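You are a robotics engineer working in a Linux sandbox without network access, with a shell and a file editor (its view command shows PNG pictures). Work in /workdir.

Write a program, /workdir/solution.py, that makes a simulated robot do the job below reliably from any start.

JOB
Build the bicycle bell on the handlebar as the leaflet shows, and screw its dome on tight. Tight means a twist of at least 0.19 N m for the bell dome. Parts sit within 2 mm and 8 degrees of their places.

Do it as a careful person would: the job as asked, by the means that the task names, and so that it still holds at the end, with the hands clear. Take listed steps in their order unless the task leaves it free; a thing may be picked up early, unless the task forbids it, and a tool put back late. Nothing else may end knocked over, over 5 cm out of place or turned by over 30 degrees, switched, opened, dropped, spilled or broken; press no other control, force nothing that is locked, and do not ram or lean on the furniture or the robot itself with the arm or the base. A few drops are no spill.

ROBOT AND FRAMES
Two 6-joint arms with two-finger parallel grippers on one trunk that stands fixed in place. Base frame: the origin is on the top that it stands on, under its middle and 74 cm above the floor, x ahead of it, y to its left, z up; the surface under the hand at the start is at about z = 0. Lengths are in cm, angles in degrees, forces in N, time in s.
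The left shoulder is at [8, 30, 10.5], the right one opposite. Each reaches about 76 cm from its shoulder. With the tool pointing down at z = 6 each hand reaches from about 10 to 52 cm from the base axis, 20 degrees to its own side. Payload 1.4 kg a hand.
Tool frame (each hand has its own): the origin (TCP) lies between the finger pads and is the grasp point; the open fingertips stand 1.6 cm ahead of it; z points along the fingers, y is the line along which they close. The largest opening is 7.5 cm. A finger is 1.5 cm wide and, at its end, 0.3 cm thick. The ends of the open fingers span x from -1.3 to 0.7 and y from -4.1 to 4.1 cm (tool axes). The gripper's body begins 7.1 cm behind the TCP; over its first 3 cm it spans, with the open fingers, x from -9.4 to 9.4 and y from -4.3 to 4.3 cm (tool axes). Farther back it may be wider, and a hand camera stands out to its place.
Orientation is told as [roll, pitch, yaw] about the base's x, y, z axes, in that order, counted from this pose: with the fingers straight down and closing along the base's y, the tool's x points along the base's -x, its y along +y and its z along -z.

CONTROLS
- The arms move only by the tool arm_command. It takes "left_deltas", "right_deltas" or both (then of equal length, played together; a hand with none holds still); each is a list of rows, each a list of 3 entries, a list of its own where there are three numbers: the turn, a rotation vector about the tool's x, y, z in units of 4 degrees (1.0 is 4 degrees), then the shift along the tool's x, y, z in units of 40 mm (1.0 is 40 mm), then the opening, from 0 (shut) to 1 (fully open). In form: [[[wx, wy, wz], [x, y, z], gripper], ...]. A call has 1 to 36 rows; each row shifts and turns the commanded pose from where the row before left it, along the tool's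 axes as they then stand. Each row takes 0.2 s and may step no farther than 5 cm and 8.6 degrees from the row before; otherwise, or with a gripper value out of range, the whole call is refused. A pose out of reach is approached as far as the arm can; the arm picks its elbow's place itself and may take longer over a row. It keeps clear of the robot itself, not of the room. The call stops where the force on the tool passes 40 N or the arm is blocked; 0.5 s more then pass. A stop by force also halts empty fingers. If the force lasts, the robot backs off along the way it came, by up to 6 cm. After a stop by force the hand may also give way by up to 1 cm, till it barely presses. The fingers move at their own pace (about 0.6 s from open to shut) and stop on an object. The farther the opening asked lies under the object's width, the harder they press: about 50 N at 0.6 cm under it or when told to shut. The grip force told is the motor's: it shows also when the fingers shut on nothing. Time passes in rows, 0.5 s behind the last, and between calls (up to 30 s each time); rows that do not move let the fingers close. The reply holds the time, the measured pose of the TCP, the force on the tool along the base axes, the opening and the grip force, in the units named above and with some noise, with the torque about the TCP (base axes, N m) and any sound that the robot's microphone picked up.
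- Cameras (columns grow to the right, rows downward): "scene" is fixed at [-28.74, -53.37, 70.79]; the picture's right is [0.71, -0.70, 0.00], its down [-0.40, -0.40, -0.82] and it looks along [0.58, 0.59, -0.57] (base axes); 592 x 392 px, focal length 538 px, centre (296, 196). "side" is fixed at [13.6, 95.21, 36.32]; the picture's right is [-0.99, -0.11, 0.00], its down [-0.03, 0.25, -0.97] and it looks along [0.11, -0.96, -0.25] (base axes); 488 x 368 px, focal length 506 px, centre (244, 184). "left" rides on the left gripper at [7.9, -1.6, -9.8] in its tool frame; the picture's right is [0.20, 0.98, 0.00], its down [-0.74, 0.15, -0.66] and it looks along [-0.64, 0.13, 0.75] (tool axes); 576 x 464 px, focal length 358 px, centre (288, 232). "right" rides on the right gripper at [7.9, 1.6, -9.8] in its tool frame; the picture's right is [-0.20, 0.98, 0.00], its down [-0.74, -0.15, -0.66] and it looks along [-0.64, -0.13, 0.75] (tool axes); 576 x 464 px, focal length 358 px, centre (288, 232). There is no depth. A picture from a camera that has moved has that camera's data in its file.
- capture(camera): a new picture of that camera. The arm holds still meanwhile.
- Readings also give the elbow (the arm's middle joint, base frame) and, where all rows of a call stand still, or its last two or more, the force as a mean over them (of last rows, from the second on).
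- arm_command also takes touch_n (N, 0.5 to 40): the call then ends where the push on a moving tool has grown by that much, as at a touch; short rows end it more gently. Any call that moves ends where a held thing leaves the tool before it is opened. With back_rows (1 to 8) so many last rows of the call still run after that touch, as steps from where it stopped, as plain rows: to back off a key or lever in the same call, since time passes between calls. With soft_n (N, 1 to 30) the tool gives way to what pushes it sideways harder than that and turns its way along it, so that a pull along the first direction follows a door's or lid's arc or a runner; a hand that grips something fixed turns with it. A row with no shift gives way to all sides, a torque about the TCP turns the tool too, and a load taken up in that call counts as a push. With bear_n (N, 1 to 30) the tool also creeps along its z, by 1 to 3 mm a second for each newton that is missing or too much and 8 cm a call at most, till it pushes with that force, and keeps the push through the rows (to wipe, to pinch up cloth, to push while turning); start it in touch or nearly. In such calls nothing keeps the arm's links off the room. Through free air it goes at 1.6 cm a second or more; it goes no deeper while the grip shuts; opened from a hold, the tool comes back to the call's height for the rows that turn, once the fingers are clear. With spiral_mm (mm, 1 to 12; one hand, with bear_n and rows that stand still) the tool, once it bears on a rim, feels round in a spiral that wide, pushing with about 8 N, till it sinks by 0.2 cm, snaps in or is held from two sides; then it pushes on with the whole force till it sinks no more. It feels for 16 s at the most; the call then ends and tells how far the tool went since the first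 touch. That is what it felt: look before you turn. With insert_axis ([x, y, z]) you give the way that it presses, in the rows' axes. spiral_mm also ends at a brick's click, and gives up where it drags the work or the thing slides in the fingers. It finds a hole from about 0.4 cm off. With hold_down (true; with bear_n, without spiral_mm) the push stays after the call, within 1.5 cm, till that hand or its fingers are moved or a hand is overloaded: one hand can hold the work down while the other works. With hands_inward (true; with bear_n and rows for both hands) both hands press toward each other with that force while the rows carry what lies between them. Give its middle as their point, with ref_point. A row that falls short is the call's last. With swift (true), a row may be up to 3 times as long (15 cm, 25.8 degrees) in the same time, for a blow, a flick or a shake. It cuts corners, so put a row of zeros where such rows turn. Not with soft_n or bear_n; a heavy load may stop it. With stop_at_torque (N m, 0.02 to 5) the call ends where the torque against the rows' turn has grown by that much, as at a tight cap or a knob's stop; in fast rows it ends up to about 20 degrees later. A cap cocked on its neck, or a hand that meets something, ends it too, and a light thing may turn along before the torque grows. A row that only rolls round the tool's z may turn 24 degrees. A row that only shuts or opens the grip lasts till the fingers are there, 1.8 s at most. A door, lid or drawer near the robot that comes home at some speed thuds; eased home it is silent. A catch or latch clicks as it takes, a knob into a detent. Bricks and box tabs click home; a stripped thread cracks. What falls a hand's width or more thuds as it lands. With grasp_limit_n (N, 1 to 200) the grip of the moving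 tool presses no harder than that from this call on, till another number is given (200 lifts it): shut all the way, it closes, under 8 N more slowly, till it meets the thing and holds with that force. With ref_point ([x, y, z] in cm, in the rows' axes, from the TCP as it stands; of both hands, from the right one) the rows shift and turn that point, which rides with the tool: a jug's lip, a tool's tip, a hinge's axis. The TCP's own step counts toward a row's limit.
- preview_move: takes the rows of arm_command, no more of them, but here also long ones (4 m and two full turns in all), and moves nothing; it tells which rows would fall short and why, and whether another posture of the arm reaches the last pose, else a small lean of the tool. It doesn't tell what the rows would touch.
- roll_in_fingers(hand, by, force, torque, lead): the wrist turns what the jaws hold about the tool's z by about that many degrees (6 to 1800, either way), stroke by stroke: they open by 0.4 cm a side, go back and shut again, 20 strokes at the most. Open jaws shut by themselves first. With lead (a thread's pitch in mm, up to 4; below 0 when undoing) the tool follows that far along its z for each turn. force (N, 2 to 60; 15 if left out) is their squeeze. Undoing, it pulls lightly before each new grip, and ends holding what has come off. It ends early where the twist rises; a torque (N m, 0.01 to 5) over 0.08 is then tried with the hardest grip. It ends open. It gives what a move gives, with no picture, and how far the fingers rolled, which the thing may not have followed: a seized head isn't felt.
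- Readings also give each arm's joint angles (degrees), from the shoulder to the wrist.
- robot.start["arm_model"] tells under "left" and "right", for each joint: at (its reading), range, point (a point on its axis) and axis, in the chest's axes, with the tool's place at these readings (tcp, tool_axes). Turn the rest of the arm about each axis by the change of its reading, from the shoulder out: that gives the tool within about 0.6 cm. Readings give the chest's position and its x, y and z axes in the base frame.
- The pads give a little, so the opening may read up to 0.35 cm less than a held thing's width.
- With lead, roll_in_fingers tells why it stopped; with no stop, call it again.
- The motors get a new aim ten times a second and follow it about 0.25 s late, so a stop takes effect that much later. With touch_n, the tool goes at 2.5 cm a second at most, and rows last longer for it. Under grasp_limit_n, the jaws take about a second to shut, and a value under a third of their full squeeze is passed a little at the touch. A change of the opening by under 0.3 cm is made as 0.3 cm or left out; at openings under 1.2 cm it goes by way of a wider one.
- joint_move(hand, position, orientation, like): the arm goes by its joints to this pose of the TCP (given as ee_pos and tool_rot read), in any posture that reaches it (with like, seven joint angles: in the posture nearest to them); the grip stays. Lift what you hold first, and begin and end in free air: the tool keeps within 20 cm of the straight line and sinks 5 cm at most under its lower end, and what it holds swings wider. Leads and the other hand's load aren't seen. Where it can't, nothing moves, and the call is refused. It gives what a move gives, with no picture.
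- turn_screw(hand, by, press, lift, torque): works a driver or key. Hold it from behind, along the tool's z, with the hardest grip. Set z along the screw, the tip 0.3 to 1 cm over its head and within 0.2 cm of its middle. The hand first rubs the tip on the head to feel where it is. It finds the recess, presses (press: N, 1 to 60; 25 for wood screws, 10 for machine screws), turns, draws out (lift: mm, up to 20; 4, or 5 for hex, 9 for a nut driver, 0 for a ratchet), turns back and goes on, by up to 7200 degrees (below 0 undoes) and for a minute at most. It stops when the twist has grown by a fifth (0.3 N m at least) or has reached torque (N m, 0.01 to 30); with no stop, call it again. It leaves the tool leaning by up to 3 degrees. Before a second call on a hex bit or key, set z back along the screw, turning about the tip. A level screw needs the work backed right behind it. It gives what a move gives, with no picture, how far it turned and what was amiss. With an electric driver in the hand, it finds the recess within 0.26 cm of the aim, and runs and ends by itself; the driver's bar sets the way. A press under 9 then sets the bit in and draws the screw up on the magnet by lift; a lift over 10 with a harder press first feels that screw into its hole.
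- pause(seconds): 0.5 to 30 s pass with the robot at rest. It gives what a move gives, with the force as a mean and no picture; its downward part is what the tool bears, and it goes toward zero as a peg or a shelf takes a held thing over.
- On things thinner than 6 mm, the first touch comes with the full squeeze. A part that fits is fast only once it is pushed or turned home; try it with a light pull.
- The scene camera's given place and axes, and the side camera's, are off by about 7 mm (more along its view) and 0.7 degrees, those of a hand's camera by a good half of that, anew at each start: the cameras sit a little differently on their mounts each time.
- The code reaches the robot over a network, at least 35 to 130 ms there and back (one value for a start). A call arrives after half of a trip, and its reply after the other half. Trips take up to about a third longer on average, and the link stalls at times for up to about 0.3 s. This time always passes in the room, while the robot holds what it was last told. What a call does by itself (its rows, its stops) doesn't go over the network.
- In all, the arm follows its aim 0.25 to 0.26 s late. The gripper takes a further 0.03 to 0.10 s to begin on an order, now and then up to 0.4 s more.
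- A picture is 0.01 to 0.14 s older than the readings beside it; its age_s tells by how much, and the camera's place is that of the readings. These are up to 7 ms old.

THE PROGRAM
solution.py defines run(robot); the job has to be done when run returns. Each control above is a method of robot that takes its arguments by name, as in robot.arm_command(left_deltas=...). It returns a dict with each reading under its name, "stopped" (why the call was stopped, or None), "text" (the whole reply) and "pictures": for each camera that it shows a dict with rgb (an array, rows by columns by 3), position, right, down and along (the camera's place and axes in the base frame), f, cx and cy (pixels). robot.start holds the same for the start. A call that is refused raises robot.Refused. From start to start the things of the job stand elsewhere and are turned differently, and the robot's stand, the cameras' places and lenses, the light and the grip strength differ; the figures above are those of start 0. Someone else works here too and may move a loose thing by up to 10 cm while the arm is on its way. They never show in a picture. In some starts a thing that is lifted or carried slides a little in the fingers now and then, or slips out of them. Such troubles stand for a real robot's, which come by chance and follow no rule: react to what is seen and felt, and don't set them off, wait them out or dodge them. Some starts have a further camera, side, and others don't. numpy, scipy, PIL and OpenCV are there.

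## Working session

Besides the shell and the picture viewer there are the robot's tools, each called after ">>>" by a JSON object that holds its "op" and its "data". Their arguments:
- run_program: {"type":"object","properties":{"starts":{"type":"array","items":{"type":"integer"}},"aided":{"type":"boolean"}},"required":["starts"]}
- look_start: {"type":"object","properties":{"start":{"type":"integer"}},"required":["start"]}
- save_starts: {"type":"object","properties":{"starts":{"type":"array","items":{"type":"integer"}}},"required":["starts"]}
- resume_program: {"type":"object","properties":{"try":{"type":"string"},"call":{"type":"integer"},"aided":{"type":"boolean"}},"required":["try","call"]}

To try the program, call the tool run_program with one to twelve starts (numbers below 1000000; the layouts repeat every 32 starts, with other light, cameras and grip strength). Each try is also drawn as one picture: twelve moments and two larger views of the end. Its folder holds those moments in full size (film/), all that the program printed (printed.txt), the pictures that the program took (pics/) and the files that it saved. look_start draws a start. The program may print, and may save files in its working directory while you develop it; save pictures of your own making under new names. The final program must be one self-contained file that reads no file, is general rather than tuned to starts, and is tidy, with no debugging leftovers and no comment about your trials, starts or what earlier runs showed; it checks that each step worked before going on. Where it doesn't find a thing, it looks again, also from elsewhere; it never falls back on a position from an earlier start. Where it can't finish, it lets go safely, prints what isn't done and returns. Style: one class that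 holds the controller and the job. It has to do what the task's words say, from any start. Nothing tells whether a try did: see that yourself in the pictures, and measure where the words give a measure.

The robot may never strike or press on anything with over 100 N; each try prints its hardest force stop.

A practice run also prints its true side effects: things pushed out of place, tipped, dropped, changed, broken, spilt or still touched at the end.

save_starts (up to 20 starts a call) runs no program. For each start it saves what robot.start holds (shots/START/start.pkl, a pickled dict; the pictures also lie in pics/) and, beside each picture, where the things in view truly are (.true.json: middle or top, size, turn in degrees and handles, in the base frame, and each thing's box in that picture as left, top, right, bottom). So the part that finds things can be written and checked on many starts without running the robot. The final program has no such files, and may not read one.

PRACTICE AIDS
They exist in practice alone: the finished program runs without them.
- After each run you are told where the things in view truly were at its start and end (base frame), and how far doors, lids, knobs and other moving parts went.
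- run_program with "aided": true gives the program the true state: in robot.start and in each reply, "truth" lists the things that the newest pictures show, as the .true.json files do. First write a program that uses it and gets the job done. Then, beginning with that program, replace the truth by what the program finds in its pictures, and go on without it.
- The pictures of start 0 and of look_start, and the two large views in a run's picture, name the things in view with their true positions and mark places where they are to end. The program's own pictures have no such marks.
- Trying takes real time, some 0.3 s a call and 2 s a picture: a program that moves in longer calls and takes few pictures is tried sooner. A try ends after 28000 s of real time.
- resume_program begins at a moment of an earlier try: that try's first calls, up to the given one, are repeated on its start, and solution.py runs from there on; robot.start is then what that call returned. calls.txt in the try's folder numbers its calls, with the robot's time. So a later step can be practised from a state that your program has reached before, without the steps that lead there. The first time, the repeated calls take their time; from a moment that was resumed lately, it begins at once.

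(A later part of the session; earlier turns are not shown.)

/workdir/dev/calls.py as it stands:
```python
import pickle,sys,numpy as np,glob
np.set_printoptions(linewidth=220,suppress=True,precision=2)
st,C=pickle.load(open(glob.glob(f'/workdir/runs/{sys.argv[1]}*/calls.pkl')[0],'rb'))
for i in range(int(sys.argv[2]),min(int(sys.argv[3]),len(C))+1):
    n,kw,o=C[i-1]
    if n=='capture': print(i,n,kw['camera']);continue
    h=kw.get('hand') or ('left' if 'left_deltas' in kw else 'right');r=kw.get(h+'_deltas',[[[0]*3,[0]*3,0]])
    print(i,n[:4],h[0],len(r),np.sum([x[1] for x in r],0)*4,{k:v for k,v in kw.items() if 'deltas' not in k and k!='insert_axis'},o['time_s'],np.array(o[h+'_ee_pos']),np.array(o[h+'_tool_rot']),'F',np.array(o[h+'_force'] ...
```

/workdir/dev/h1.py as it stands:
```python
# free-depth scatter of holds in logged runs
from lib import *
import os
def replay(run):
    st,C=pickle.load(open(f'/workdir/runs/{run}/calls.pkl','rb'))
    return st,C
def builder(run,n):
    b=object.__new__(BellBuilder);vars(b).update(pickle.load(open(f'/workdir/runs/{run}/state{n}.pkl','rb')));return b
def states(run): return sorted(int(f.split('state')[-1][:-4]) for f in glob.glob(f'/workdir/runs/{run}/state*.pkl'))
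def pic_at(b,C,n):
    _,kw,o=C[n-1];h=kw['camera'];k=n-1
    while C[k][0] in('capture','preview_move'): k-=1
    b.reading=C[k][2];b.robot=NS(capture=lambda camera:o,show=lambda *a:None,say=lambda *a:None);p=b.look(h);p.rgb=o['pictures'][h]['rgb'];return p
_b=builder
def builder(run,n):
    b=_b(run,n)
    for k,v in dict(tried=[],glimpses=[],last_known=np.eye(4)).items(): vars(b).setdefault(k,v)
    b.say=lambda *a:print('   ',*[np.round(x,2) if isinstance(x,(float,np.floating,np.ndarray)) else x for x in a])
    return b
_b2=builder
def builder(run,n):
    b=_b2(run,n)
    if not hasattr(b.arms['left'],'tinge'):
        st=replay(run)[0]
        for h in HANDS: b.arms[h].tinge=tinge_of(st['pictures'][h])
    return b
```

```bash
cd /workdir/dev; cat p3_vision.py; cat e_drop.py; ls ../runs | sed 's/_.*//' | uniq -c | tail -8
```

```text
# --------------------------------------------------------------------------------------------- vision

HORIZON_DIP = .1  # how far under the level a mirror shows the far edge of the table


def ramp(value, low, high):
    return np.clip((value - low) / (high - low), 0, 1)


def tinge_of(shot):
    """A camera's colour cast, from the darker half of a picture, where the grey table and fingers are."""
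    pixels = shot['rgb'].reshape(-1, 3)
    light = pixels.mean(1)
    grey = pixels[light <= np.median(light)].mean(0)
    return grey / grey.mean()


def picture(shot, tinge=1):
    """A picture made ready for fitting: its tone, how much each pixel looks like each paint, and its camera."""
    rgb = (shot['rgb'] / tinge).astype(np.float32)
    r, g, b = np.moveaxis(cv2.GaussianBlur(rgb, (0, 0), .8), 2, 0)
    light = (r + g + b) / 3 + 10
    warm = ramp((r - b) / light, .14, .3)
    red = ramp((r - np.maximum(g, b)) / light, .4, .75)
    blue = ramp((b - np.maximum(r, g)) / light, .17, .36)
    bright = ramp(np.minimum(r, b), 70, 120)
    yellow = (np.minimum(r, g) - b) / light
    brass = ramp(cv2.morphologyEx(yellow.clip(np.median(yellow)), cv2.MORPH_TOPHAT, np.ones((27, 27))), .08, .24)
    tints = [0 * r, red, blue, brass, warm * (1 - red), (1 - warm) * (1 - blue) * bright, bright]
    T = pose(shift=shot['position'])
    T[:3, :3] = Rotation.from_matrix(np.transpose([shot['right'], shot['down'], shot['along']])).as_matrix()
    return NS(tone=cv2.GaussianBlur(np.sqrt(rgb + 4), (0, 0), .6), tints=np.array(tints), T=T, f=shot['f'],
              glare=ramp(light, 190, 230), centre=np.array([shot['cx'], shot['cy']]) - .5,
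              size=np.array(rgb.shape[1::-1]), screens=[])


def project(pic, points):
    seen = carry(inv(pic.T), points)
    return seen[..., :2] / np.maximum(seen[..., 2:], 1e-3) * pic.f + pic.centre


def framed(pic, pixels, border=3):
    return ((pixels > border) & (pixels < pic.size - 1 - border)).all(-1)


def ray_through(pic, pixel):
    return unit(pic.T[:3, :3] @ np.r_[(pixel - pic.centre) / pic.f, 1])


def cast(pic, pixel, height):
    """Where the ray through a pixel comes down to this height."""
    ray = ray_through(pic, pixel)
    return pic.T[:3, 3] + ray * (height - pic.T[2, 3]) / min(ray[2], -1e-3)


def hidden(placed, eyes, points, slack):
    """Which points lie behind or inside the placed shapes, these grown by the slack; each may have its own eye."""
    out = np.zeros(len(points), bool)
    for body, T in placed:
        back = inv(T)
        ends = carry(back, eyes), carry(back, points)
        for solid in body.solids:
            a, b = np.broadcast_arrays(*(end @ solid.normals.T - solid.offsets - slack for end in ends))
            near = ~((a > 0) & (b > 0)).any(1)
            a, b = a[near], b[near]
            cross = a / np.where(a == b, 1e-9, a - b)
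            out[near] |= np.where(a > 0, cross, 0).max(1) < np.where(b > 0, cross, 1).min(1)
    return out


def uncovered(pic):
    """Which pixels show something else than the camera's own hand."""
    pixels = np.mgrid[2:pic.size[1]:4, 2:pic.size[0]:4][::-1]
    far = carry(pic.T, 20 * np.c_[(pixels.reshape(2, -1).T - pic.centre) / pic.f, np.ones(pixels[0].size)])
    free = ~hidden(pic.screens, pic.T[:3, 3], far, .15).reshape(pixels.shape[1:])
    return cv2.resize(free.astype(np.uint8), tuple(pic.size), interpolation=cv2.INTER_NEAREST)


def edges(body, T, pic, screens=(), stride=1):
    """The edge points of a shape that the picture should show, with their pixels and outward directions."""
    eye = carry(inv(T), pic.T[:3, 3])
    rays, faces = unit(eye - body.points), np.array([body.face_a, body.face_b])
    facing = (faces * rays).sum(2)
    front, skyward = facing > 0, 2 * facing * (faces @ T[2, :3]) > rays @ T[2, :3] - HORIZON_DIP
    outline = (front[0] != front[1]) & ~body.hole
    horizon = (skyward[0] != skyward[1]) & body.mirror & front.all(0)
    k = np.flatnonzero((outline | horizon | body.crease & front.any(0)) & (body.trust > 0))[::stride]
    k = k[~hidden([(body, np.eye(4))], eye, body.points[k], -.012)]
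    points = carry(T, body.points[k])
    pixels = project(pic, points)
    run = project(pic, carry(T, body.points[k] + body.runs[k])) - pixels
    normals = unit(run[:, ::-1] * [1, -1])
    outward = project(pic, carry(T, body.points[k] + .01 * (body.face_a[k] + body.face_b[k]))) - pixels
    normals *= np.where((normals * outward).sum(1, keepdims=True) < 0, -1, 1)
    weight = np.minimum(norm(run, axis=1), 6) * body.trust[k] * np.where(outline | horizon | body.hole, 1, .4)[k]
    paint = np.where(horizon, PAINTS.index('ivory'), body.paint * outline)[k]
    shown = framed(pic, pixels) & ~hidden([*pic.screens, *screens], pic.T[:3, 3], points, .06)
    return NS(points=points[shown], pixels=pixels[shown], normals=normals[shown], weight=weight[shown],
              paint=paint[shown], share=weight[shown].sum() / max(weight.sum(), 1e-9))


def tint_at(pic, paint, pixels, glare=0.):
    """How much these pixels look like a paint; glare, which may hide any paint, counts for this much."""
    column, row = np.moveaxis(np.clip(np.rint(pixels).astype(int), 0, pic.size - 1), -1, 0)
    return np.maximum(pic.tints[paint, row, column], glare * pic.glare[row, column])


def tone_at(pic, pixels):
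    return cv2.remap(pic.tone, pixels.astype(np.float32), None, cv2.INTER_LINEAR, borderMode=cv2.BORDER_REPLICATE)


def probe(pic, edge, reach):
    """How far outward of each edge point the likeliest edge of the picture lies, and how clear it is."""
    steps = np.arange(-reach - .5, reach + .51, .25)
    line = edge.pixels[:, None] + steps[:, None] * edge.normals[:, None]
    aside = edge.normals[:, None, ::-1] * [.7, -.7]
    profile = (tone_at(pic, line - aside) + tone_at(pic, line) + tone_at(pic, line + aside)) / 3
    slope, steps, line = norm(profile[:, 4:] - profile[:, :-4], axis=2), steps[2:-2], line[:, 2:-2]
    peak = np.pad((slope[:, 1:-1] >= slope[:, 2:]) & (slope[:, 1:-1] > slope[:, :-2]), ((0, 0), (1, 1)))
    across, paint = 2 * edge.normals[:, None], edge.paint[:, None]
    parting = tint_at(pic, paint, line - across, .4) - tint_at(pic, paint, line + across)
    fitting = np.where(paint > 0, .25 + ramp(parting, 0, .5), 1)
    merit = peak * np.minimum(slope, 2) * fitting * np.exp(-.5 * (steps / (.7 * reach)) ** 2)
    i, j = np.arange(len(merit)), merit.argmax(1).clip(2, len(steps) - 3)
    before, top, after = slope[i, j - 2], slope[i, j], slope[i, j + 2]
    between = np.clip(.25 * (before - after) / np.minimum(before - 2 * top + after, -1e-6), -.25, .25)
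    return steps[j] + between, np.minimum(top, 1) ** 2 * np.minimum(fitting[i, j], 1) * (merit.max(1) > .05)


def fit(body, T, pic, spread, reaches=(4, 3, 2, 1.5), screens=(), expected=None, axes=np.eye(3)):
    """The pose near T whose edges lie on the picture's.

    spread tells how far it may be turned and shifted from the expected pose, along the given axes.
    """
    expected, axes = T if expected is None else expected, np.kron(np.eye(2), axes)
    stiffness = axes / np.square(spread) @ axes.T
    for reach in reaches:
        edge = edges(body, T, pic, screens)
        if len(edge.points) < 12:
            return NS(T=T, match=0., share=0., sureness=0 * stiffness)
        miss, clear = probe(pic, edge, reach)
        weight = edge.weight * clear / (1 + (miss / (.1 * reach ** 2 + .3)) ** 2) / max(reach, 2)
        seen = carry(inv(pic.T), edge.points)
        by_shift = (np.c_[edge.normals, -(edge.normals * seen[:, :2]).sum(1) / seen[:, 2]]
                    * pic.f / seen[:, 2:]) @ pic.T[:3, :3].T
        J = np.c_[np.radians(np.cross(edge.points - T[:3, 3], by_shift)), by_shift]
        sureness = J.T @ (J * weight[:, None])
        step = np.linalg.solve(sureness + stiffness, J.T @ (weight * miss) + stiffness @ gap(expected, T))
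        T = nudged(T, step)
    found = np.average(clear * np.exp(-(miss - J @ step) ** 2), weights=edge.weight)
    painted = (edge.paint > 0) * edge.weight
    inside = (tint_at(pic, edge.paint, edge.pixels - 2 * edge.normals, .7) @ painted + 1) / (painted.sum() + 1)
    return NS(T=T, match=found * np.sqrt(inside), share=edge.share, sureness=sureness)


def merit(found):
    return found.match * np.sqrt(found.share)


def slide(body, T, pic, span, screens=(), width=2.5):
    """Slides a shape across the picture, up to span pixels, to where its edges fall best; level, if seen from above."""
    edge = edges(body, T, pic, screens, stride=2 + len(body.points) // 1500)
    if len(edge.points) < 8:
        return 0., T
    count = int(np.ceil(span / width))
    shifts = np.mgrid[-count:count + 1, -count:count + 1].reshape(2, -1).T * width
    inner, outer = (edge.pixels + shifts[:, None] + side * width * edge.normals for side in (-1, 1))
    contrast = np.minimum(norm(tone_at(pic, inner) - tone_at(pic, outer), axis=2) / 3, 1)
    parting = tint_at(pic, edge.paint, inner) - tint_at(pic, edge.paint, outer)
    scores = np.average(contrast + parting, axis=1, weights=edge.weight) * np.sqrt(edge.share)
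    middle = edge.points.mean(0)
    sight, ray = middle - pic.T[:3, 3], ray_through(pic, project(pic, middle) + shifts[scores.argmax()])
    normal = Z if ray[2] < -.35 else sight
    return scores.max(), shifted(T, ray * (sight @ normal) / (ray @ normal) - sight)


WIDE, NARROW = (9, 7, 6, 5, 4, 3, 2, 1.5), (4, 3, 2, 1.5, 1.5)


def blobs(pic, name):
    """The patches that may belong to a thing, largest first."""
    look = LOOKS[name]
    mask = (pic.tints[PAINTS.index(look.paint)] > .5) * uncovered(pic)
    _, _, stats, middles = cv2.connectedComponentsWithStats(mask)
    found = []
    for count, pixel in zip(stats[1:, 4], middles[1:]):
        spot = cast(pic, pixel, 1.2)
        scale = pic.f / norm(spot - pic.T[:3, 3])
        if look.area[0] < count / scale ** 2 < look.area[1] and scale > 7 and norm(spot) < 70:
            found.append(NS(pixel=pixel, spot=spot, scale=scale, area=count / scale ** 2))
    return sorted(found, key=lambda blob: -blob.area)


def search(name, pic, blob, rest, floor, spread, screens=()):
    """Tries a thing at a patch in every yaw, lying in this way on a floor of this height."""
    body, look = SHAPES[name], LOOKS[name]
    poses = pose(np.outer(range(0, 360 if rest[0] % 180 else look.yaws, 12), Z)) @ lying(name, rest, floor)
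    spot, large = cast(pic, blob.pixel, carry(poses[0], look.anchor)[2]), look.span > 2
    tries = sorted((slide(body, shifted(T, spot - carry(T, look.anchor)), pic, look.span * blob.scale, screens,
                          6 if large else 2) for T in poses), key=lambda tried: -tried[0])
    reaches = (18, 13) + WIDE if large else WIDE[3:]
    return max((fit(body, T, pic, spread, reaches, screens) for _, T in tries[:3]), key=lambda found: found.match)


def locate(body, expected, pic, spread, screens=()):
    """The pose of a large thing that may show far from where it is expected."""
    starts = [(expected, WIDE), (expected, (24, 18, 13) + WIDE), (slide(body, expected, pic, 60, screens, 5)[1], WIDE)]
    return max((fit(body, T, pic, spread, reaches, screens, expected) for T, reaches in starts),
               key=lambda found: found.match)


def measure(body, pic, expected, tight, loose, screens=(), axes=np.eye(3)):
    """The pose of a thing near the expected one: within the tight spread, unless the loose one fits clearly better."""
    starts = [(expected, NARROW), (expected, WIDE), (slide(body, expected, pic, 15, screens)[1], WIDE[2:])]
    near, free = (max((fit(body, T, pic, spread, reaches, screens, expected, axes) for T, reaches in starts),
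                      key=lambda found: found.match) for spread in (tight, loose))
    near.note = free.note = np.r_[near.match, free.match, gap(free.T, near.T)]  # dbg
    return free if free.match > 1.05 * near.match + .05 else near


def camera_on_tool(pic):
    """Corrects the told place of a hand's camera by where its own fingers show in a picture."""
    view = NS(**vars(pic))
    view.T, view.screens = DOWN @ inv(pic.tool) @ pic.T, []
    starts = [slide(pic.fingers, shifted(DOWN, Z * depth), view, 24)[1] for depth in (-.4, 0, .4)]
    best = max((fit(pic.fingers, T, view, [.3, .3, .3, .5, .5, .5], WIDE) for T in starts), key=lambda f: f.match)
    return inv(best.T) @ view.T


def find_leaflet(pics, bell):
    """The leaflet's pose behind the handlebar, from where its printed face and its bright foot stand out."""
    lean = np.array([np.sin(np.radians(LEAFLET_LEAN)), 0, np.cos(np.radians(LEAFLET_LEAN))])
    foot, rises = np.outer(np.linspace(-19, 19, 8), Y), np.outer(np.linspace(3, 27, 5), lean)
    face = np.r_[rises - 18 * Y, rises - 6 * Y, rises + 6 * Y, rises + 18 * Y]
    beside = np.r_[rises - 24 * Y, rises + 24 * Y]
    grid = np.mgrid[-30:31:2, 5:36, -20:51:2].reshape(3, -1).T
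    poses = bell @ pose(np.outer(grid[:, 0], Z), np.c_[grid[:, 1:], np.full(len(grid), -TABLE_TO_FLOOR)])
    scores = np.zeros(len(poses))
    for pic in pics:
        bright, brush = pic.tints[PAINTS.index('bright')], np.ones((5, 5))
        lines = cv2.morphologyEx(pic.tone.mean(2), cv2.MORPH_BLACKHAT, brush) * cv2.dilate(bright, brush)
        printed, free = ramp(cv2.blur(lines, (31, 31)), .03, .12), uncovered(pic)
        for image, points, weight in ((bright, foot + 1.3 * lean, 2), (bright, foot - 1.5 * X, -2),
                                      (printed, face, 1), (printed, beside, -1)):
            pixels = project(pic, carry(poses, points))
            column, row = np.moveaxis(np.clip(pixels, 0, pic.size - 1).astype(int), -1, 0)
            votes = (image - .4 * (weight > 0)) * free
            scores += weight * (votes[row, column] * framed(pic, pixels)).sum(1)
    return poses[scores.argmax()]
def run(robot):
    import os
    num=int(os.getcwd().split('start')[-1]);robot = __import__('logged').Logged(robot, globals())
    b=BellBuilder(robot);over0=b.come_over;dice=np.random.default_rng(num)
    todo=set(dice.choice(list(PARTS),2,replace=False))
    def come_over(hand,seat):
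        held=b.arms[hand].held
        if not 110<=num<200 or held.name not in todo: return over0(hand,seat)
        todo.remove(held.name);bell=b.places['bell']
        for _ in range(200):
            off=shifted(seat,np.r_[dice.uniform(-4,4,2),POST_TOP+dice.uniform(.5,3)-seat[2,3]])
            if b.room(hand,bell@off@inv(held.T),held.width+.6)>.1 and inverse(b.arms[hand],bell@off@inv(held.T))[1]>2: break
        b.go(hand,bell@off@inv(held.T));b.grip(hand,held.width+.8);b.stay(hand,3)
        b.say('TEST DROP',held.name,off[:3,3]);raise Trouble('test drop')
    b.come_over=come_over
    try: b.build()
    finally:
        del b.come_over;robot.save()
     12 037
      1 038
      1 039
     12 040
     12 041
      1 042
     12 043
     12 044
```

```bash
cd /workdir/dev; cat p1_geometry.py p2_shapes.py
```

```text
"""Builds the bicycle bell: lever, gear, bridge and striker go on their pins, then the dome is screwed on.

Lengths are in cm, angles in degrees, poses are 4x4 matrices in the base frame unless told otherwise.
Things are found and measured by fitting the edges of simple solid models to the hand cameras' pictures.
"""
from itertools import product, takewhile
from types import SimpleNamespace as NS

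import cv2
import numpy as np
from numpy.linalg import inv, norm
from scipy.optimize import least_squares
from scipy.spatial.transform import Rotation

# ---------------------------------------------------------------------------------------------- poses

X, Y, Z = np.eye(3)


def unit(v):
    return v / np.maximum(norm(v, axis=-1, keepdims=True), 1e-12)


def pose(turn=(0, 0, 0), shift=(0, 0, 0)):
    """The pose with this rotation vector and shift; both may be stacked."""
    turn, shift = np.broadcast_arrays(np.array(turn, float), np.array(shift, float))
    T = np.zeros(turn.shape[:-1] + (4, 4))
    T[..., :3, :3] = Rotation.from_rotvec(turn.reshape(-1, 3), degrees=True).as_matrix().reshape(turn.shape + (3,))
    T[..., :3, 3] = shift
    T[..., 3, 3] = 1
    return T


def twist(T):
    """The rotation vector and the shift of a pose, as six numbers."""
    turn = Rotation.from_matrix(T[..., :3, :3].reshape(-1, 3, 3)).as_rotvec(degrees=True)
    return np.concatenate([turn.reshape(T.shape[:-2] + (3,)), T[..., :3, 3]], -1)


def nudged(T, step):
    """T turned about its own origin and shifted, both along the outer axes."""
    out = pose(step[..., :3]) @ T
    out[..., :3, 3] = T[..., :3, 3] + step[..., 3:]
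    return out


def gap(goal, T):
    """The step that nudges T to the goal."""
    return np.concatenate([twist(goal @ inv(T))[..., :3], goal[..., :3, 3] - T[..., :3, 3]], -1)


def shifted(T, shift):
    return pose(shift=shift) @ T


def carry(T, points):
    points = np.asarray(points, float)
    moved = points @ np.swapaxes(T[..., :3, :3], -1, -2)
    return moved + (T[..., None, :3, 3] if points.ndim > 1 else T[..., :3, 3])


def angle(a, b):
    return np.degrees(np.arccos(np.clip((unit(a) * unit(b)).sum(-1), -1, 1)))


def heading(v):
    return np.degrees(np.arctan2(v[..., 1], v[..., 0]))


def wrap(degrees):
    return (degrees + 180) % 360 - 180


# --------------------------------------------------------------------------------------------- shapes

def arc(radius, start=0, end=360, count=20, at=(0, 0)):
    a = np.radians(np.linspace(start, end, count, endpoint=end - start < 360))
    return np.c_[np.cos(a), np.sin(a)] * radius + at


def oblong(x, y, corner=0., at=(0, 0)):
    """A rectangle of these half sizes with rounded corners."""
    return np.concatenate([arc(max(corner, 1e-3), 90 * i, 90 * i + 90, 5 if corner > .2 else 2,
                               (sx * (x - corner + 1e-3), sy * (y - corner + 1e-3)))
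                           for i, (sx, sy) in enumerate([(1, 1), (-1, 1), (-1, -1), (1, -1)])]) + at


def loft(layers, paint, T=np.eye(4), kind='solid', trust=1., step=.07):
    """A body through outlines at rising heights, with points strewn along its edges.

    A 'solid' is convex, hides what is behind it and is in the way; a 'hole', a 'trim' and a 'mirror' only show edges.
    """
    V = carry(T, [np.c_[outline, np.full(len(outline), z)] for outline, z in layers])
    W = np.roll(V, -1, 1)
    sides = unit(np.cross(W[1:] - V[:-1], V[1:] - W[:-1])) * (-1 if kind == 'hole' else 1)
    caps = np.array([-T[:3, 2], T[:3, 2]])
    faces = np.concatenate([np.broadcast_to(caps[0], V[:1].shape), sides, np.broadcast_to(caps[1], V[:1].shape)])

    def flat(*arrays):
        return np.concatenate([a.reshape(-1, 3) for a in arrays])

    starts, spans = flat(V, V[:-1]), flat(W - V, V[1:] - V[:-1])
    counts = np.ceil(norm(spans, axis=1) / step - .1).astype(int)
    edge = np.repeat(np.arange(len(counts)), counts)
    share = np.concatenate([(np.arange(n) + .5) / n for n in counts if n])
    normals = flat(sides, caps)
    solid = NS(corners=flat(V), normals=normals, offsets=(normals * flat(V[:-1], V[[0, -1], 0])).sum(1))
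    return NS(solids=[solid] * (kind == 'solid'), corners=flat(V),
              points=starts[edge] + spans[edge] * share[:, None], runs=spans[edge] / counts[edge, None],
              face_a=flat(faces[:-1], np.roll(sides, 1, 1))[edge], face_b=flat(faces[1:], sides)[edge],
              paint=np.full(len(edge), PAINTS.index(paint)), trust=np.full(len(edge), trust),
              hole=np.full(len(edge), kind == 'hole'), mirror=np.full(len(edge), kind == 'mirror'))


def prism(outline, low, high, paint, **options):
    return loft([(outline, low), (outline, high)], paint, **options)


def lathe(profile, paint, at=(0, 0), **options):
    return loft([(arc(r, count=36 if profile[0][0] > .9 else 16, at=at), z) for r, z in profile], paint, **options)


def disc(radius, low, high, paint, at=(0, 0), **options):
    return lathe([(radius, low), (radius, high)], paint, at, **options)


def bore(radius, low, high, at=(0, 0), **options):
    return disc(radius, low, high, 'plain', at, kind='hole', **options)


def shape(*bodies):
    whole = NS(solids=[solid for b in bodies for solid in b.solids])
    for key in ('corners', 'points', 'runs', 'face_a', 'face_b', 'paint', 'trust', 'hole', 'mirror'):
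        setattr(whole, key, np.concatenate([getattr(b, key) for b in bodies]))
    whole.crease = (whole.face_a * whole.face_b).sum(1) < .6
    return whole


PAINTS = ['plain', 'red', 'blue', 'brass', 'wood', 'ivory', 'bright']

TABLE_TO_FLOOR = 7.3  # height of the bell base's floor over the table
LEVER_PIN, GEAR_PIN, PIN_TOP, POST_TOP = np.array([-1.905, -.405]), np.array([0, 1.36]), 1.23, 2.7
PIN_LINE = heading(GEAR_PIN - LEVER_PIN)
STANDS = {'gear': (4, 3, 1.6), 'bridge': (3.5, 2.8, 2.)}  # where these parts are served, from the board's middle
BOARD_TOP = 1.2
DOME_RADIUS = 2.88
LEAFLET_LEAN = 28
BENCH = 36, 54  # how far the hands may go from the bell: across the handlebar, where a wall stands, and along it


def bell_shape():
    """The bell's base on its handlebar and bracket; the origin is the middle of its floor, y points to the bracket."""
    bracket, along_bar = pose(shift=[0, 8.55, 0]), pose([-90, 0, 0], [0, 0, -2.23])
    rim = np.r_[arc(2.81, -134, 166, 40), arc(2.69, 166, -134, 40)]
    return shape(
        disc(2.81, -.1, 0, 'plain', trust=.5), disc(2.4, -.4, 0, 'plain', trust=0., step=1),
        prism(rim, 0, .33, 'plain', kind='trim', step=.15),
        *[lathe([(.18, 0), (.18, PIN_TOP - .07), (.11, PIN_TOP)], 'brass', at, trust=2.)
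          for at in (LEVER_PIN, GEAR_PIN)],
        disc(.36, 0, .4, 'plain'), lathe([(.23, .4), (.23, POST_TOP - .08), (.15, POST_TOP)], 'plain', trust=2.),
        prism(oblong(3, 5), -TABLE_TO_FLOOR, -6.47, 'blue', T=bracket, trust=.3, step=.25),
        prism(oblong(1.74, 1.83), -6.47, -.64, 'blue', T=bracket, trust=.3, step=.25),
        *[disc(.42, -6.47, -6.45, 'plain', (x, y), T=bracket, kind='trim', step=.2)
          for x, y in product((-2.33, 2.33), (-4.13, 4.13))],
        *[disc(.35, -.64, -.62, 'plain', (x, 0), T=bracket, kind='trim', step=.2) for x in (-1.2, 1.2)],
        disc(1.11, -6, 12.47, 'plain', T=along_bar, trust=.5, step=.25),
        disc(1.7, -18, -6, 'plain', T=along_bar, trust=0., step=9))


def lever_shape():
    """The origin is the bottom of the hub's hole, x points to the thumb pad."""
    bend = pose([0, 0, -4])
    pad = [(oblong(.294 - cut, .838 - cut, .13 - cut, (2.58, 0)), z)
           for cut, z in ((.07, .07), (0, .14), (0, 1.3), (.07, 1.37))]
    return shape(prism(np.array([(-2.16, -.5), (0, -.44), (0, .44), (-2.16, .5)]), 0, .2, 'red'),
                 prism(oblong(1.2, .35, at=(1.2, 0)), 0, .2, 'red', T=bend), loft(pad, 'red', T=bend),
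                 disc(.43, 0, .75, 'red'), bore(.213, 0, .75))


def striker_shape():
    weights = [body for x in (-1.52, 1.52) for body in (disc(.625, 1.23, 1.35, 'brass', (x, 0), trust=2.),
                                                        disc(.29, 1.35, 1.44, 'plain', (x, 0)))]
    return shape(prism(oblong(1.985, .58, .58), .96, 1.16, 'plain'), disc(.39, 0, .96, 'plain'),
                 bore(.255, 0, 1.16), *weights)


def dome_shape():
    def profile(count):
        return [(DOME_RADIUS, 0), *(arc(1, 0, 81, count) ** .74 * [DOME_RADIUS, 1.7] + [0, .87])]

    return shape(lathe(profile(4), 'plain', trust=0., step=1), lathe(profile(22), 'plain', kind='mirror', step=.25),
                 disc(.47, 2.53, 2.62, 'plain', trust=2.), bore(DOME_RADIUS - .14, 0, .87, step=.25))


def board_shape():
    stands = [disc(.55, BOARD_TOP, 1.6, 'plain', at, trust=0., step=1) for at in product((-3.7, 3.7), (-2.9, 2.9))]
    return shape(prism(oblong(7.5, 6.2), 0, BOARD_TOP, 'wood', step=.3), *stands)


def leaflet_shape():
    """Drawn a little too large; the origin is the middle of its front foot, x points away from the reader."""
    top = oblong(1.5, 23.5, at=(26.5 * np.tan(np.radians(LEAFLET_LEAN)), 0))
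    return shape(loft([(oblong(11, 23.5, at=(9.65, 0)), 0), (top, 27.5)], 'bright', step=9))


FINGER = np.array([(-7.1, -9.4, 2.4), (-5.8, -6.9, 2.2), (-4.2, -5.41, 1.77), (-2.9, -4.43, 1.3), (-1.6, -3.39, .81),
                   (-.6, -2.55, .56), (.2, -1.87, .48), (1, -1.09, .37), (1.6, -.44, .29)])  # z, far edge, thickness


def finger_shape(opening, T=np.eye(4)):
    """Both fingers and the palm of a tool at T, as they show; they touch a little farther out."""
    bodies = [prism(oblong(4.5, 5, at=(-4.1, 0)), -10, -7.1, 'plain', T=T, trust=0., step=9)]
    for side in (1, -1):
        layers = []
        for z, far, thick in FINGER:
            near, pad = .564 + .013 * (1.6 - z), opening / 2 - .012 + .047 * (1.6 - z)
            outline = np.array([(far, pad), (near, pad), (near, pad + thick), (far, pad + min(thick, .45))])
            layers.append(((outline * [1, side])[::side], z - .12))
        for pair in zip(layers, layers[1:]):
            body = loft(pair, 'plain', T=T, step=.12)
            lengthwise, at_tip = np.abs(unit(body.runs) @ T[:3, 2]) > .3, carry(inv(T), body.points)[:, 2] > 1.47
            body.trust *= lengthwise & (pair[0][1] > -4.5) | at_tip
            bodies.append(body)
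    return shape(*bodies)


SHAPES = {
    'bell': bell_shape(), 'board': board_shape(), 'leaflet': leaflet_shape(), 'lever': lever_shape(),
    'gear': shape(disc(.95, .5, .8, 'ivory'), disc(.39, 0, .5, 'plain', trust=.5), bore(.206, 0, .8, trust=3.)),
    'bridge': shape(prism(oblong(1.76, .46, .46), 0, .42, 'blue'), *[bore(.22, 0, .42, (x, 0)) for x in (-1.3, 1.3)]),
    'striker': striker_shape(), 'dome': dome_shape(),
}

# How a thing is spotted: the paint and the area of its patch, how far from the patch its anchor may be,
# the yaws that look different, the ways it may lie (roll and pitch), and how well its edges have to match.
UPRIGHT = (0, 0)
LOOKS = {
    'bell': NS(paint='blue', area=(12, 200), anchor=(0, 8.55, -4.3), span=3, yaws=360, rests=[UPRIGHT], match=.25),
    'board': NS(paint='wood', area=(50, 400), anchor=(0, 0, 1.2), span=4, yaws=180, rests=[UPRIGHT], match=.6),
    'lever': NS(paint='red', area=(1, 12), anchor=(.6, 0, .4), span=1, yaws=360,
                rests=[UPRIGHT, (90, -6), (-90, -2), (180, -12)], match=.5),
    'gear': NS(paint='ivory', area=(.6, 5), anchor=(0, 0, .7), span=.5, yaws=1,
               rests=[UPRIGHT, (42, 0), (90, 0), (180, 0)], match=.5),
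    'bridge': NS(paint='blue', area=(.8, 7), anchor=(0, 0, .3), span=.7, yaws=180,
                 rests=[UPRIGHT, (90, 0)], match=.6),
    'striker': NS(paint='brass', area=(.02, 3), anchor=(1.52, 0, 1.3), span=.8, yaws=360,
                  rests=[UPRIGHT, (0, 31), (79, 0), (180, 0)], match=.45),
    'dome': NS(paint='ivory', area=(2, 40), anchor=(0, 0, 1.5), span=1.8, yaws=1,
               rests=[UPRIGHT, (180, 0)], match=.3),
}


def due_match(name, T):
    """How well a part's edges have to match in this pose; upside down, the striker is as grey as the table."""
    return LOOKS[name].match * (.75 if name == 'striker' and T[2, 2] < -.5 else 1)


def lying(name, rest, floor=0.):
    """A thing's pose when it lies in this way on a floor of this height."""
    T = pose(Y * rest[1]) @ pose(X * rest[0])
    return shifted(T, Z * (floor - carry(T, SHAPES[name].corners)[:, 2].min()))


def in_hand(body):
    """A shape as it looks between the fingers, which shade its ivory and fill its mirror."""
    paint = np.where(body.paint == PAINTS.index('ivory'), 0, body.paint)
    return NS(**{**vars(body), 'paint': paint, 'mirror': np.zeros_like(body.mirror)})
```

```bash
cd /workdir/runs; ls -d *start312 *start120 *start56 *start24 2>/dev/null; for r in $(ls -d *start312 *start120 2>/dev/null); do echo == $r; grep -E "==|plan|TROUBLE|close |drag|hover" $r/log.txt | cut -c1-170 | grep -i -E "striker|TROUBLE|drag" | head -40; done
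```

```text
013_start56
041_start312
044_start120
== 041_start312
 253.6 #199 == advance striker
 253.6 #199 plan striker right stop 13 total 14.5 efforts 13.02 0.1 pick [ 0.   -0.   -0.96 29.39 -3.16  2.6 ] put [ 0.    0.   60.   14.53 -3.95  2.6 ] w 4.29
 269.2 #201 plan striker right stop 13 total 13.24 efforts 11.76 0.1 pick [-0.    0.   -0.73 29.32 -2.8   2.6 ] put [ 0.    0.   60.   14.53 -3.95  2.6 ] w 4.29
 269.2 #201 drag striker 33.52 11.76 left 4.22 [ 2.    3.46 -0.  ] [ -19.87  -11.47 -118.71   30.52   -0.61    1.8 ]
 290.1 #203 hover striker [ 0.83  0.84  0.8  -0.24  0.49 -0.03  0.03  0.06] 0.61 [-0.01 -0.12 -0.01  0.11 -0.23  0.1 ]
 294.3 #205 close striker [0.74 0.74] 0.28 [ 0.01  0.01 -0.04 -0.08  0.01 -0.  ]
 316.5 #222 == advance striker
 316.5 #222 plan striker right stop 1 total 0.38 efforts 0.1 0.27 pick [ 2.09 -3.63 59.93 14.49 -4.02  2.35] put [-0.   -4.   -0.13 25.51 -5.95 10.04] w 4.29
 318.6 #224 hover striker [ 0.74  0.75 -0.43 -0.58 -0.52  0.01 -0.01  0.01] 1.0 [-0.41 -0.7  -0.6   0.07  0.01  0.16]
 333.5 #236 close striker [0.62 0.65] 1.0 [ 0.37 -0.63 -0.15  0.03  0.03  0.01]
 364.8 #268 == check striker
== 044_start120
 173.2 #106 TROUBLE test drop
 430.3 #294 == advance striker
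 430.3 #294 plan striker left stop 22 total 7.33 efforts 5.67 0.26 pick [-0.    0.   63.04 29.6  -1.49  2.5 ] put [   0.     -0.   -145.     16.69   -2.35    2.5 ] w 1.25
 446.0 #296 plan striker right stop 1 total 16.81 efforts 16.54 0.27 pick [-0.02 -4.   -0.59 29.21 -2.95  2.35] put [-0.01 -4.   -0.26 25.5  -6.04 10.04] w 4.29
 446.0 #296 drag striker inf 8.27 inf inf inf 
 469.2 #299 hover striker [ 0.81  0.81  1.85 -2.04  1.14 -0.01  0.05  0.07] 0.47 [ 0.13 -0.37 -0.14  0.15 -0.17  0.11]
 469.2 #299 plan striker right stop 6 total 15.78 efforts 14.14 0.25 pick [-0.   -0.   64.27 29.42 -1.54  2.51] put [ 0.    0.   95.   13.73 -2.62  2.5 ] w 1.25
 469.2 #299 drag striker inf 7.07 inf inf inf 
 486.6 #301 hover striker [ 0.3   0.31 -2.03  3.79 -3.41 -0.12  0.01 -0.02] 0.08 [-0.04  0.03  2.68  0.08  0.02 -0.  ]
 501.6 #313 close striker [0. 0.] 0.0 [0. 0. 0. 0. 0. 0.]
 501.6 #313 TROUBLE the striker is not between the fingers
 508.7 #319 == advance striker
 508.7 #319 plan striker right stop 18 total 23.72 efforts 22.22 0.12 pick [-0.   -0.   89.01 29.28 -2.95  2.36] put [  0.     0.   120.    17.47  -0.95   2.36] w 1.16
 521.5 #321 plan striker right stop 1 total 35.27 efforts 34.99 0.27 pick [-0.05 -4.   -1.38 29.2  -3.1   2.34] put [-0.01 -4.   -0.26 25.5  -6.04 10.04] w 4.29
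 521.5 #321 drag striker inf 17.5 inf inf inf 
 546.3 #324 hover striker [ 0.83  0.84  1.43 -2.26  0.85  0.    0.03  0.06] 0.46 [ 0.1  -0.51  0.75  0.16 -0.01  0.12]
 546.3 #324 plan striker right stop 6 total 30.92 efforts 29.29 0.25 pick [-0.   -0.   64.37 29.42 -1.54  2.49] put [ 0.    0.   95.   13.73 -2.62  2.5 ] w 1.25
 546.3 #324 drag striker inf 14.65 inf inf inf 
 565.4 #326 hover striker [ 0.36  0.37 -2.31  3.59 -2.73 -0.08  0.01 -0.04] 0.08 [-0.04  0.05  1.27  0.05  0.03 -0.  ]
 581.8 #339 close striker [0. 0.] 0.0 [-0.  0.  0.  0.  0.  0.]
 581.8 #339 TROUBLE the striker is not between the fingers
 597.5 #347 == advance striker
 627.8 #353 drag striker inf 60.0 inf inf inf 
 627.8 #353 TROUBLE the striker lies out of reach
 660.0 #361 == advance striker
 694.6 #369 plan striker right stop 18 total 37.38 efforts 35.83 0.17 pick [ 7.77 -7.9  88.84 29.4  -1.94  2.48] put [ 10.47  -6.04 119.64  16.82   0.17   2.49] w 1.25
 694.6 #369 drag striker inf 17.91 inf inf inf 
 719.5 #372 hover striker [ 0.69  0.71 -1.32 -0.07 -0.09 -0.03 -0.16  0.2 ] 0.86 [ 0.45 -0.31 -0.65 -0.06  0.14  0.24]
 739.3 #388 close striker [0.57 0.58] 0.95 [ 0.68 -0.09  0.09  0.04  0.06  0.  ]
 747.3 #397 TROUBLE the fingers missed the striker
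 775.8 #409 == advance striker
 775.8 #409 plan striker left stop 18 total 17.11 efforts 15.62 0.11 pick [-25.05  -1.01  -3.5   29.44  -2.63   2.51] put [ 0.    0.   30.   17.55 -0.97  2.6 ] w 4.29
 846.1 #430 drag striker inf 60.0 inf inf inf 
 846.1 #430 TROUBLE the striker lies out of reach
 919.0 #464 == advance striker
 919.0 #464 plan striker left stop 18 total 20.33 efforts 18.84 0.11 pick [-25.75  -2.71  -2.61  29.19  -2.32   2.51] put [ 0.    0.   30.   17.55 -0.97  2.6 ] w 4.29
 963.6 #476 plan striker left stop 24 total 13.86 efforts 11.73 0.74 pick [-22.52  13.67  58.9   29.35  -4.15   3.05] put [  0.     0.   -85.    16.75   0.26   2.5 ] w 1.
 963.6 #476 drag striker inf 5.87 inf inf inf 
 986.1 #479 hover striker [ 0.7   0.74 -3.06 -8.64  4.06  0.17 -0.11  0.38] 0.87 [ 0.29 -0.8   0.97  0.04  0.13  0.04]
 986.1 #479 plan striker left stop 18 total 16.66 efforts 15.17 0.11 pick [-24.85  -1.53  -4.23  29.51  -2.67   2.53] put [ 0.    0.   30.   17.55 -0.97  2.6 ] w 4.29
```

```bash
cd /workdir/dev; cat full.py; python calls.py 044_start120 294 303 | cut -c1-200; python full.py 044_start120:295,298,300,312; cat g26.py
```

```text
# python full.py RUN:call,call ... : whole hand pictures, upright, 3 per row
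import sys,pickle,numpy as np,cv2
ims=[]
for a in sys.argv[1:]:
    run,ns=a.split(':');st,C=pickle.load(open(f'/workdir/runs/{run}/calls.pkl','rb'))
    off=int(open(f'/workdir/runs/{run}/calls.txt').read().strip().split('\n')[-1].split()[0])-len(C)
    for n in map(int,ns.split(',')):
        _,kw,o=C[n-1-off];h=kw['camera'];rgb=o['pictures'][h]['rgb']
        im=np.ascontiguousarray(((rgb/255.)**.7*255).astype(np.uint8)[::-1,::-1,::-1]);im=cv2.resize(im,(576,464))
        cv2.putText(im,f'{run[-3:]} #{n} {h}',(3,14),0,.5,(0,255,255));ims.append(im)
ims+=[0*ims[0]]*(-len(ims)%3)
cv2.imwrite('/tmp/a.png',np.vstack([np.hstack(ims[i:i+3]) for i in range(0,len(ims),3)]))
294 capture right
295 arm_ r 29 [ 1.54 -9.92  0.54] {} 446.0 [ 25.24 -10.45  12.52] [ -0.4   0.3 128.2] F [-0.1  0.2  0.4] T [ 0.03 -0.01  0.  ] 7.49 0.0 
296 capture right
297 arm_ r 36 [-6.05  1.35  6.24] {} 468.2 [28.97 -4.31  6.53] [-1.9 -7.6  1.6] F [-1.3 -1.5  0. ] T [-0.04 -0.01  0.01] 5.3 0.0 
298 arm_ r 2 [0.07 1.7  0.6 ] {} 469.2 [29.2  -2.51  5.79] [ 0.1 -5.1  2.2] F [-1.4 -1.  -0.5] T [ 0.    0.01 -0.03] 5.3 0.1 
299 capture right
300 arm_ r 14 [-0.96  0.62 -0.27] {} 486.6 [29.43 -1.13  6.16] [-0.7 -0.8 67.4] F [-0.4 -0.7 -0.7] T [ 0.02  0.   -0.03] 2.3 0.1 
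301 capture right
302 arm_ r 8 [-1.73 -1.39  2.28] {} 490.6 [31.06  0.16  4.24] [-0.4 -0.2 70.8] F [-0.1  0.6  1.1] T [0.   0.04 0.01] 2.3 0.0 
303 arm_ r 1 [ 0.02 -0.34  0.32] {} 491.4 [31.34 -0.01  3.85] [-0.5 -0.4 70.6] F [-0.9 -2.   0.2] T [-0.01  0.04 -0.05] 2.3 0.0 
from h1 import *
import sys
def brk(b,name,T,top=6):
  part=PARTS[name];b.places[name]=T;b.tried=[]
  for hand in HANDS:
    arm=b.arms[hand]
    e=b.efforts(hand,name,T[None],[SLACK])[0]
    for i in e.argsort(axis=None)[:top]:
        a,g=np.unravel_index(i,e.shape)
        if not np.isfinite(e[a,g]): break
        tool=T@pose(Z*part.alike[a])@part.grasps.tools[g];w=part.grasps.widths[g]
        sp=inverse(arm,np.array([tool,shifted(tool,Z*HOVER),drawn(tool,HOVER)]))[1].min()
        way=np.array([tool,drawn(tool,RISE)]);P=hull_points(w+SLACK);m=np.interp(TIP-P[:,2],(0,1,3,8),(0,.2,.25,.7))
        names=['fix','other']+[n for n in b.places if n!=name];worst=[]
        for n,ob in zip(names,b.obstacles(hand,name)):
            r=np.array([clearance(carry(t,P)[:,None],[ob])-m for t in way]).min(0);worst.append((round(float(r.min()),2),n,P[r.argmin()].round(1).tolist()))
        eyes=[carry(drawn(tool,back),arm.mount[:3,3]) for back in (1,HOVER)]
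        blind=[int(hidden(b.placed(name),eye,T[None,:3,3]+Z*.7,.2)[0]) for eye in eyes]
        print(hand,round(e[a,g],1),'w',w,twist(tool@inv(DOWN)).round(1),'spare',round(sp,1),blind,sorted(worst)[:2])
if __name__=='__main__':
    run='044_start120';S=states(run);b=builder(run,[s for s in S if s>=290][0])
    print(twist(b.places['leaflet']),twist(b.places['bell']))
    brk(b,'striker',pose(Z*-91,[29.3,-3.1,0]))
    b.places['striker']=b.places['bell']@PARTS['striker'].seat
    brk(b,'dome',pose(X*180,[27.9,-7.6,2.62]))Traceback (most recent call last):
  File "/workdir/dev/full.py", line 8, in <module>
    _,kw,o=C[n-1-off];h=kw['camera'];rgb=o['pictures'][h]['rgb']
                        ~~^^^^^^^^^^
KeyError: 'camera'
```

```bash
cd /workdir/dev; python full.py 044_start120:294,296,299,301,313,372; ./py g26.py 2>&1 | head -16 | cut -c1-220
```

```text
[  0.     0.   -12.26  38.59   9.9   -0.  ] [ 0.    0.   -0.26 25.51 -6.05  7.3 ]
left 19.5 w 1.25 [ 0.   0.  64.  29.4 -1.5  2.5] spare 7.4 [1, 1] [(-0.24, 'bell', [0.6, 2.6, -2.8]), (0.9, 'fix', [-0.4, 1.1, 1.6])]
left 23.6 w 4.29 [-0.  -4.  -1.  29.3 -3.1  2.3] spare 18.9 [1, 1] [(-0.27, 'leaflet', [-9.4, -4.6, -7.1]), (-0.22, 'bell', [0.6, -3.0, -5.4])]
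left 50.5 w 1.25 [ -0.    0.  -66.   29.4  -1.6   2.5] spare 14.2 [1, 0] [(-0.38, 'bell', [-1.5, -2.8, -4.6]), (0.03, 'leaflet', [-9.4, 4.6, -7.1])]
left 61.7 w 4.29 [-0.1 -8.  -1.  29.2 -3.1  2.3] spare 22.5 [1, 1] [(-0.4, 'bell', [0.6, -2.9, -4.6]), (0.55, 'leaflet', [-9.4, -4.6, -7.1])]
left 72.9 w 4.29 [ -0.1 -12.   -1.   29.1  -3.1   2.3] spare 26.1 [1, 1] [(-0.42, 'bell', [0.6, -3.0, -5.4]), (0.36, 'gear', [1.0, 0.0, -7.1])]
left 74.7 w 1.16 [ -7.9  -7.8 -90.7  29.3  -2.9   2.4] spare 26.4 [0, 0] [(-0.43, 'bell', [-1.5, -2.8, -4.6]), (-0.29, 'gear', [-1.8, -3.0, -5.4])]
right 19.3 w 1.25 [ 0.   0.  64.  29.4 -1.5  2.5] spare 18.5 [1, 1] [(-0.24, 'bell', [0.6, 2.6, -2.8]), (0.9, 'fix', [-0.4, 1.1, 1.6])]
right 23.6 w 4.29 [-0.  -4.  -1.  29.3 -3.1  2.3] spare 25.3 [1, 1] [(-0.27, 'leaflet', [-9.4, -4.6, -7.1]), (-0.22, 'bell', [0.6, -3.0, -5.4])]
right 46.5 w 1.25 [ -0.    0.  -66.   29.4  -1.6   2.5] spare 10.2 [0, 0] [(-0.38, 'bell', [-1.5, -2.8, -4.6]), (0.03, 'leaflet', [-9.4, 4.6, -7.1])]
right 49.2 w 1.16 [ 0.   0.  89.  29.3 -3.   2.4] spare 21.3 [0, 0] [(-0.39, 'gear', [0.6, 3.5, -5.4]), (-0.38, 'bell', [0.6, 3.2, -4.6])]
right 61.7 w 4.29 [-0.1 -8.  -1.  29.2 -3.1  2.3] spare 28.6 [1, 1] [(-0.4, 'bell', [0.6, -2.9, -4.6]), (0.55, 'leaflet', [-9.4, -4.6, -7.1])]
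right 72.9 w 4.29 [ -0.1 -12.   -1.   29.1  -3.1   2.3] spare 31.9 [1, 1] [(-0.42, 'bell', [0.6, -3.0, -5.4]), (0.36, 'gear', [1.0, 0.0, -7.1])]
left 51.7 w 5.76 [-0.   0.   0.  28.  -7.6  3.4] spare 7.3 [1, 1] [(-0.38, 'bell', [0.6, 3.6, -3.7]), (-0.26, 'leaflet', [-9.4, -4.6, -7.1])]
left 115.0 w 5.76 [-15.7 -15.7 -89.   27.9  -7.2   3.4] spare 34.8 [0, 0] [(-0.47, 'bell', [-1.3, -3.6, -3.7]), (-0.44, 'bridge', [0.6, -3.7, -4.6])]
left 176.4 w 5.76 [ -0.  -10.    0.   27.7  -7.6   3.4] spare 16.6 [1, 1] [(-0.51, 'bell', [0.6, 3.6, -3.7]), (-0.34, 'gear', [0.6, 3.7, -4.6])]
```

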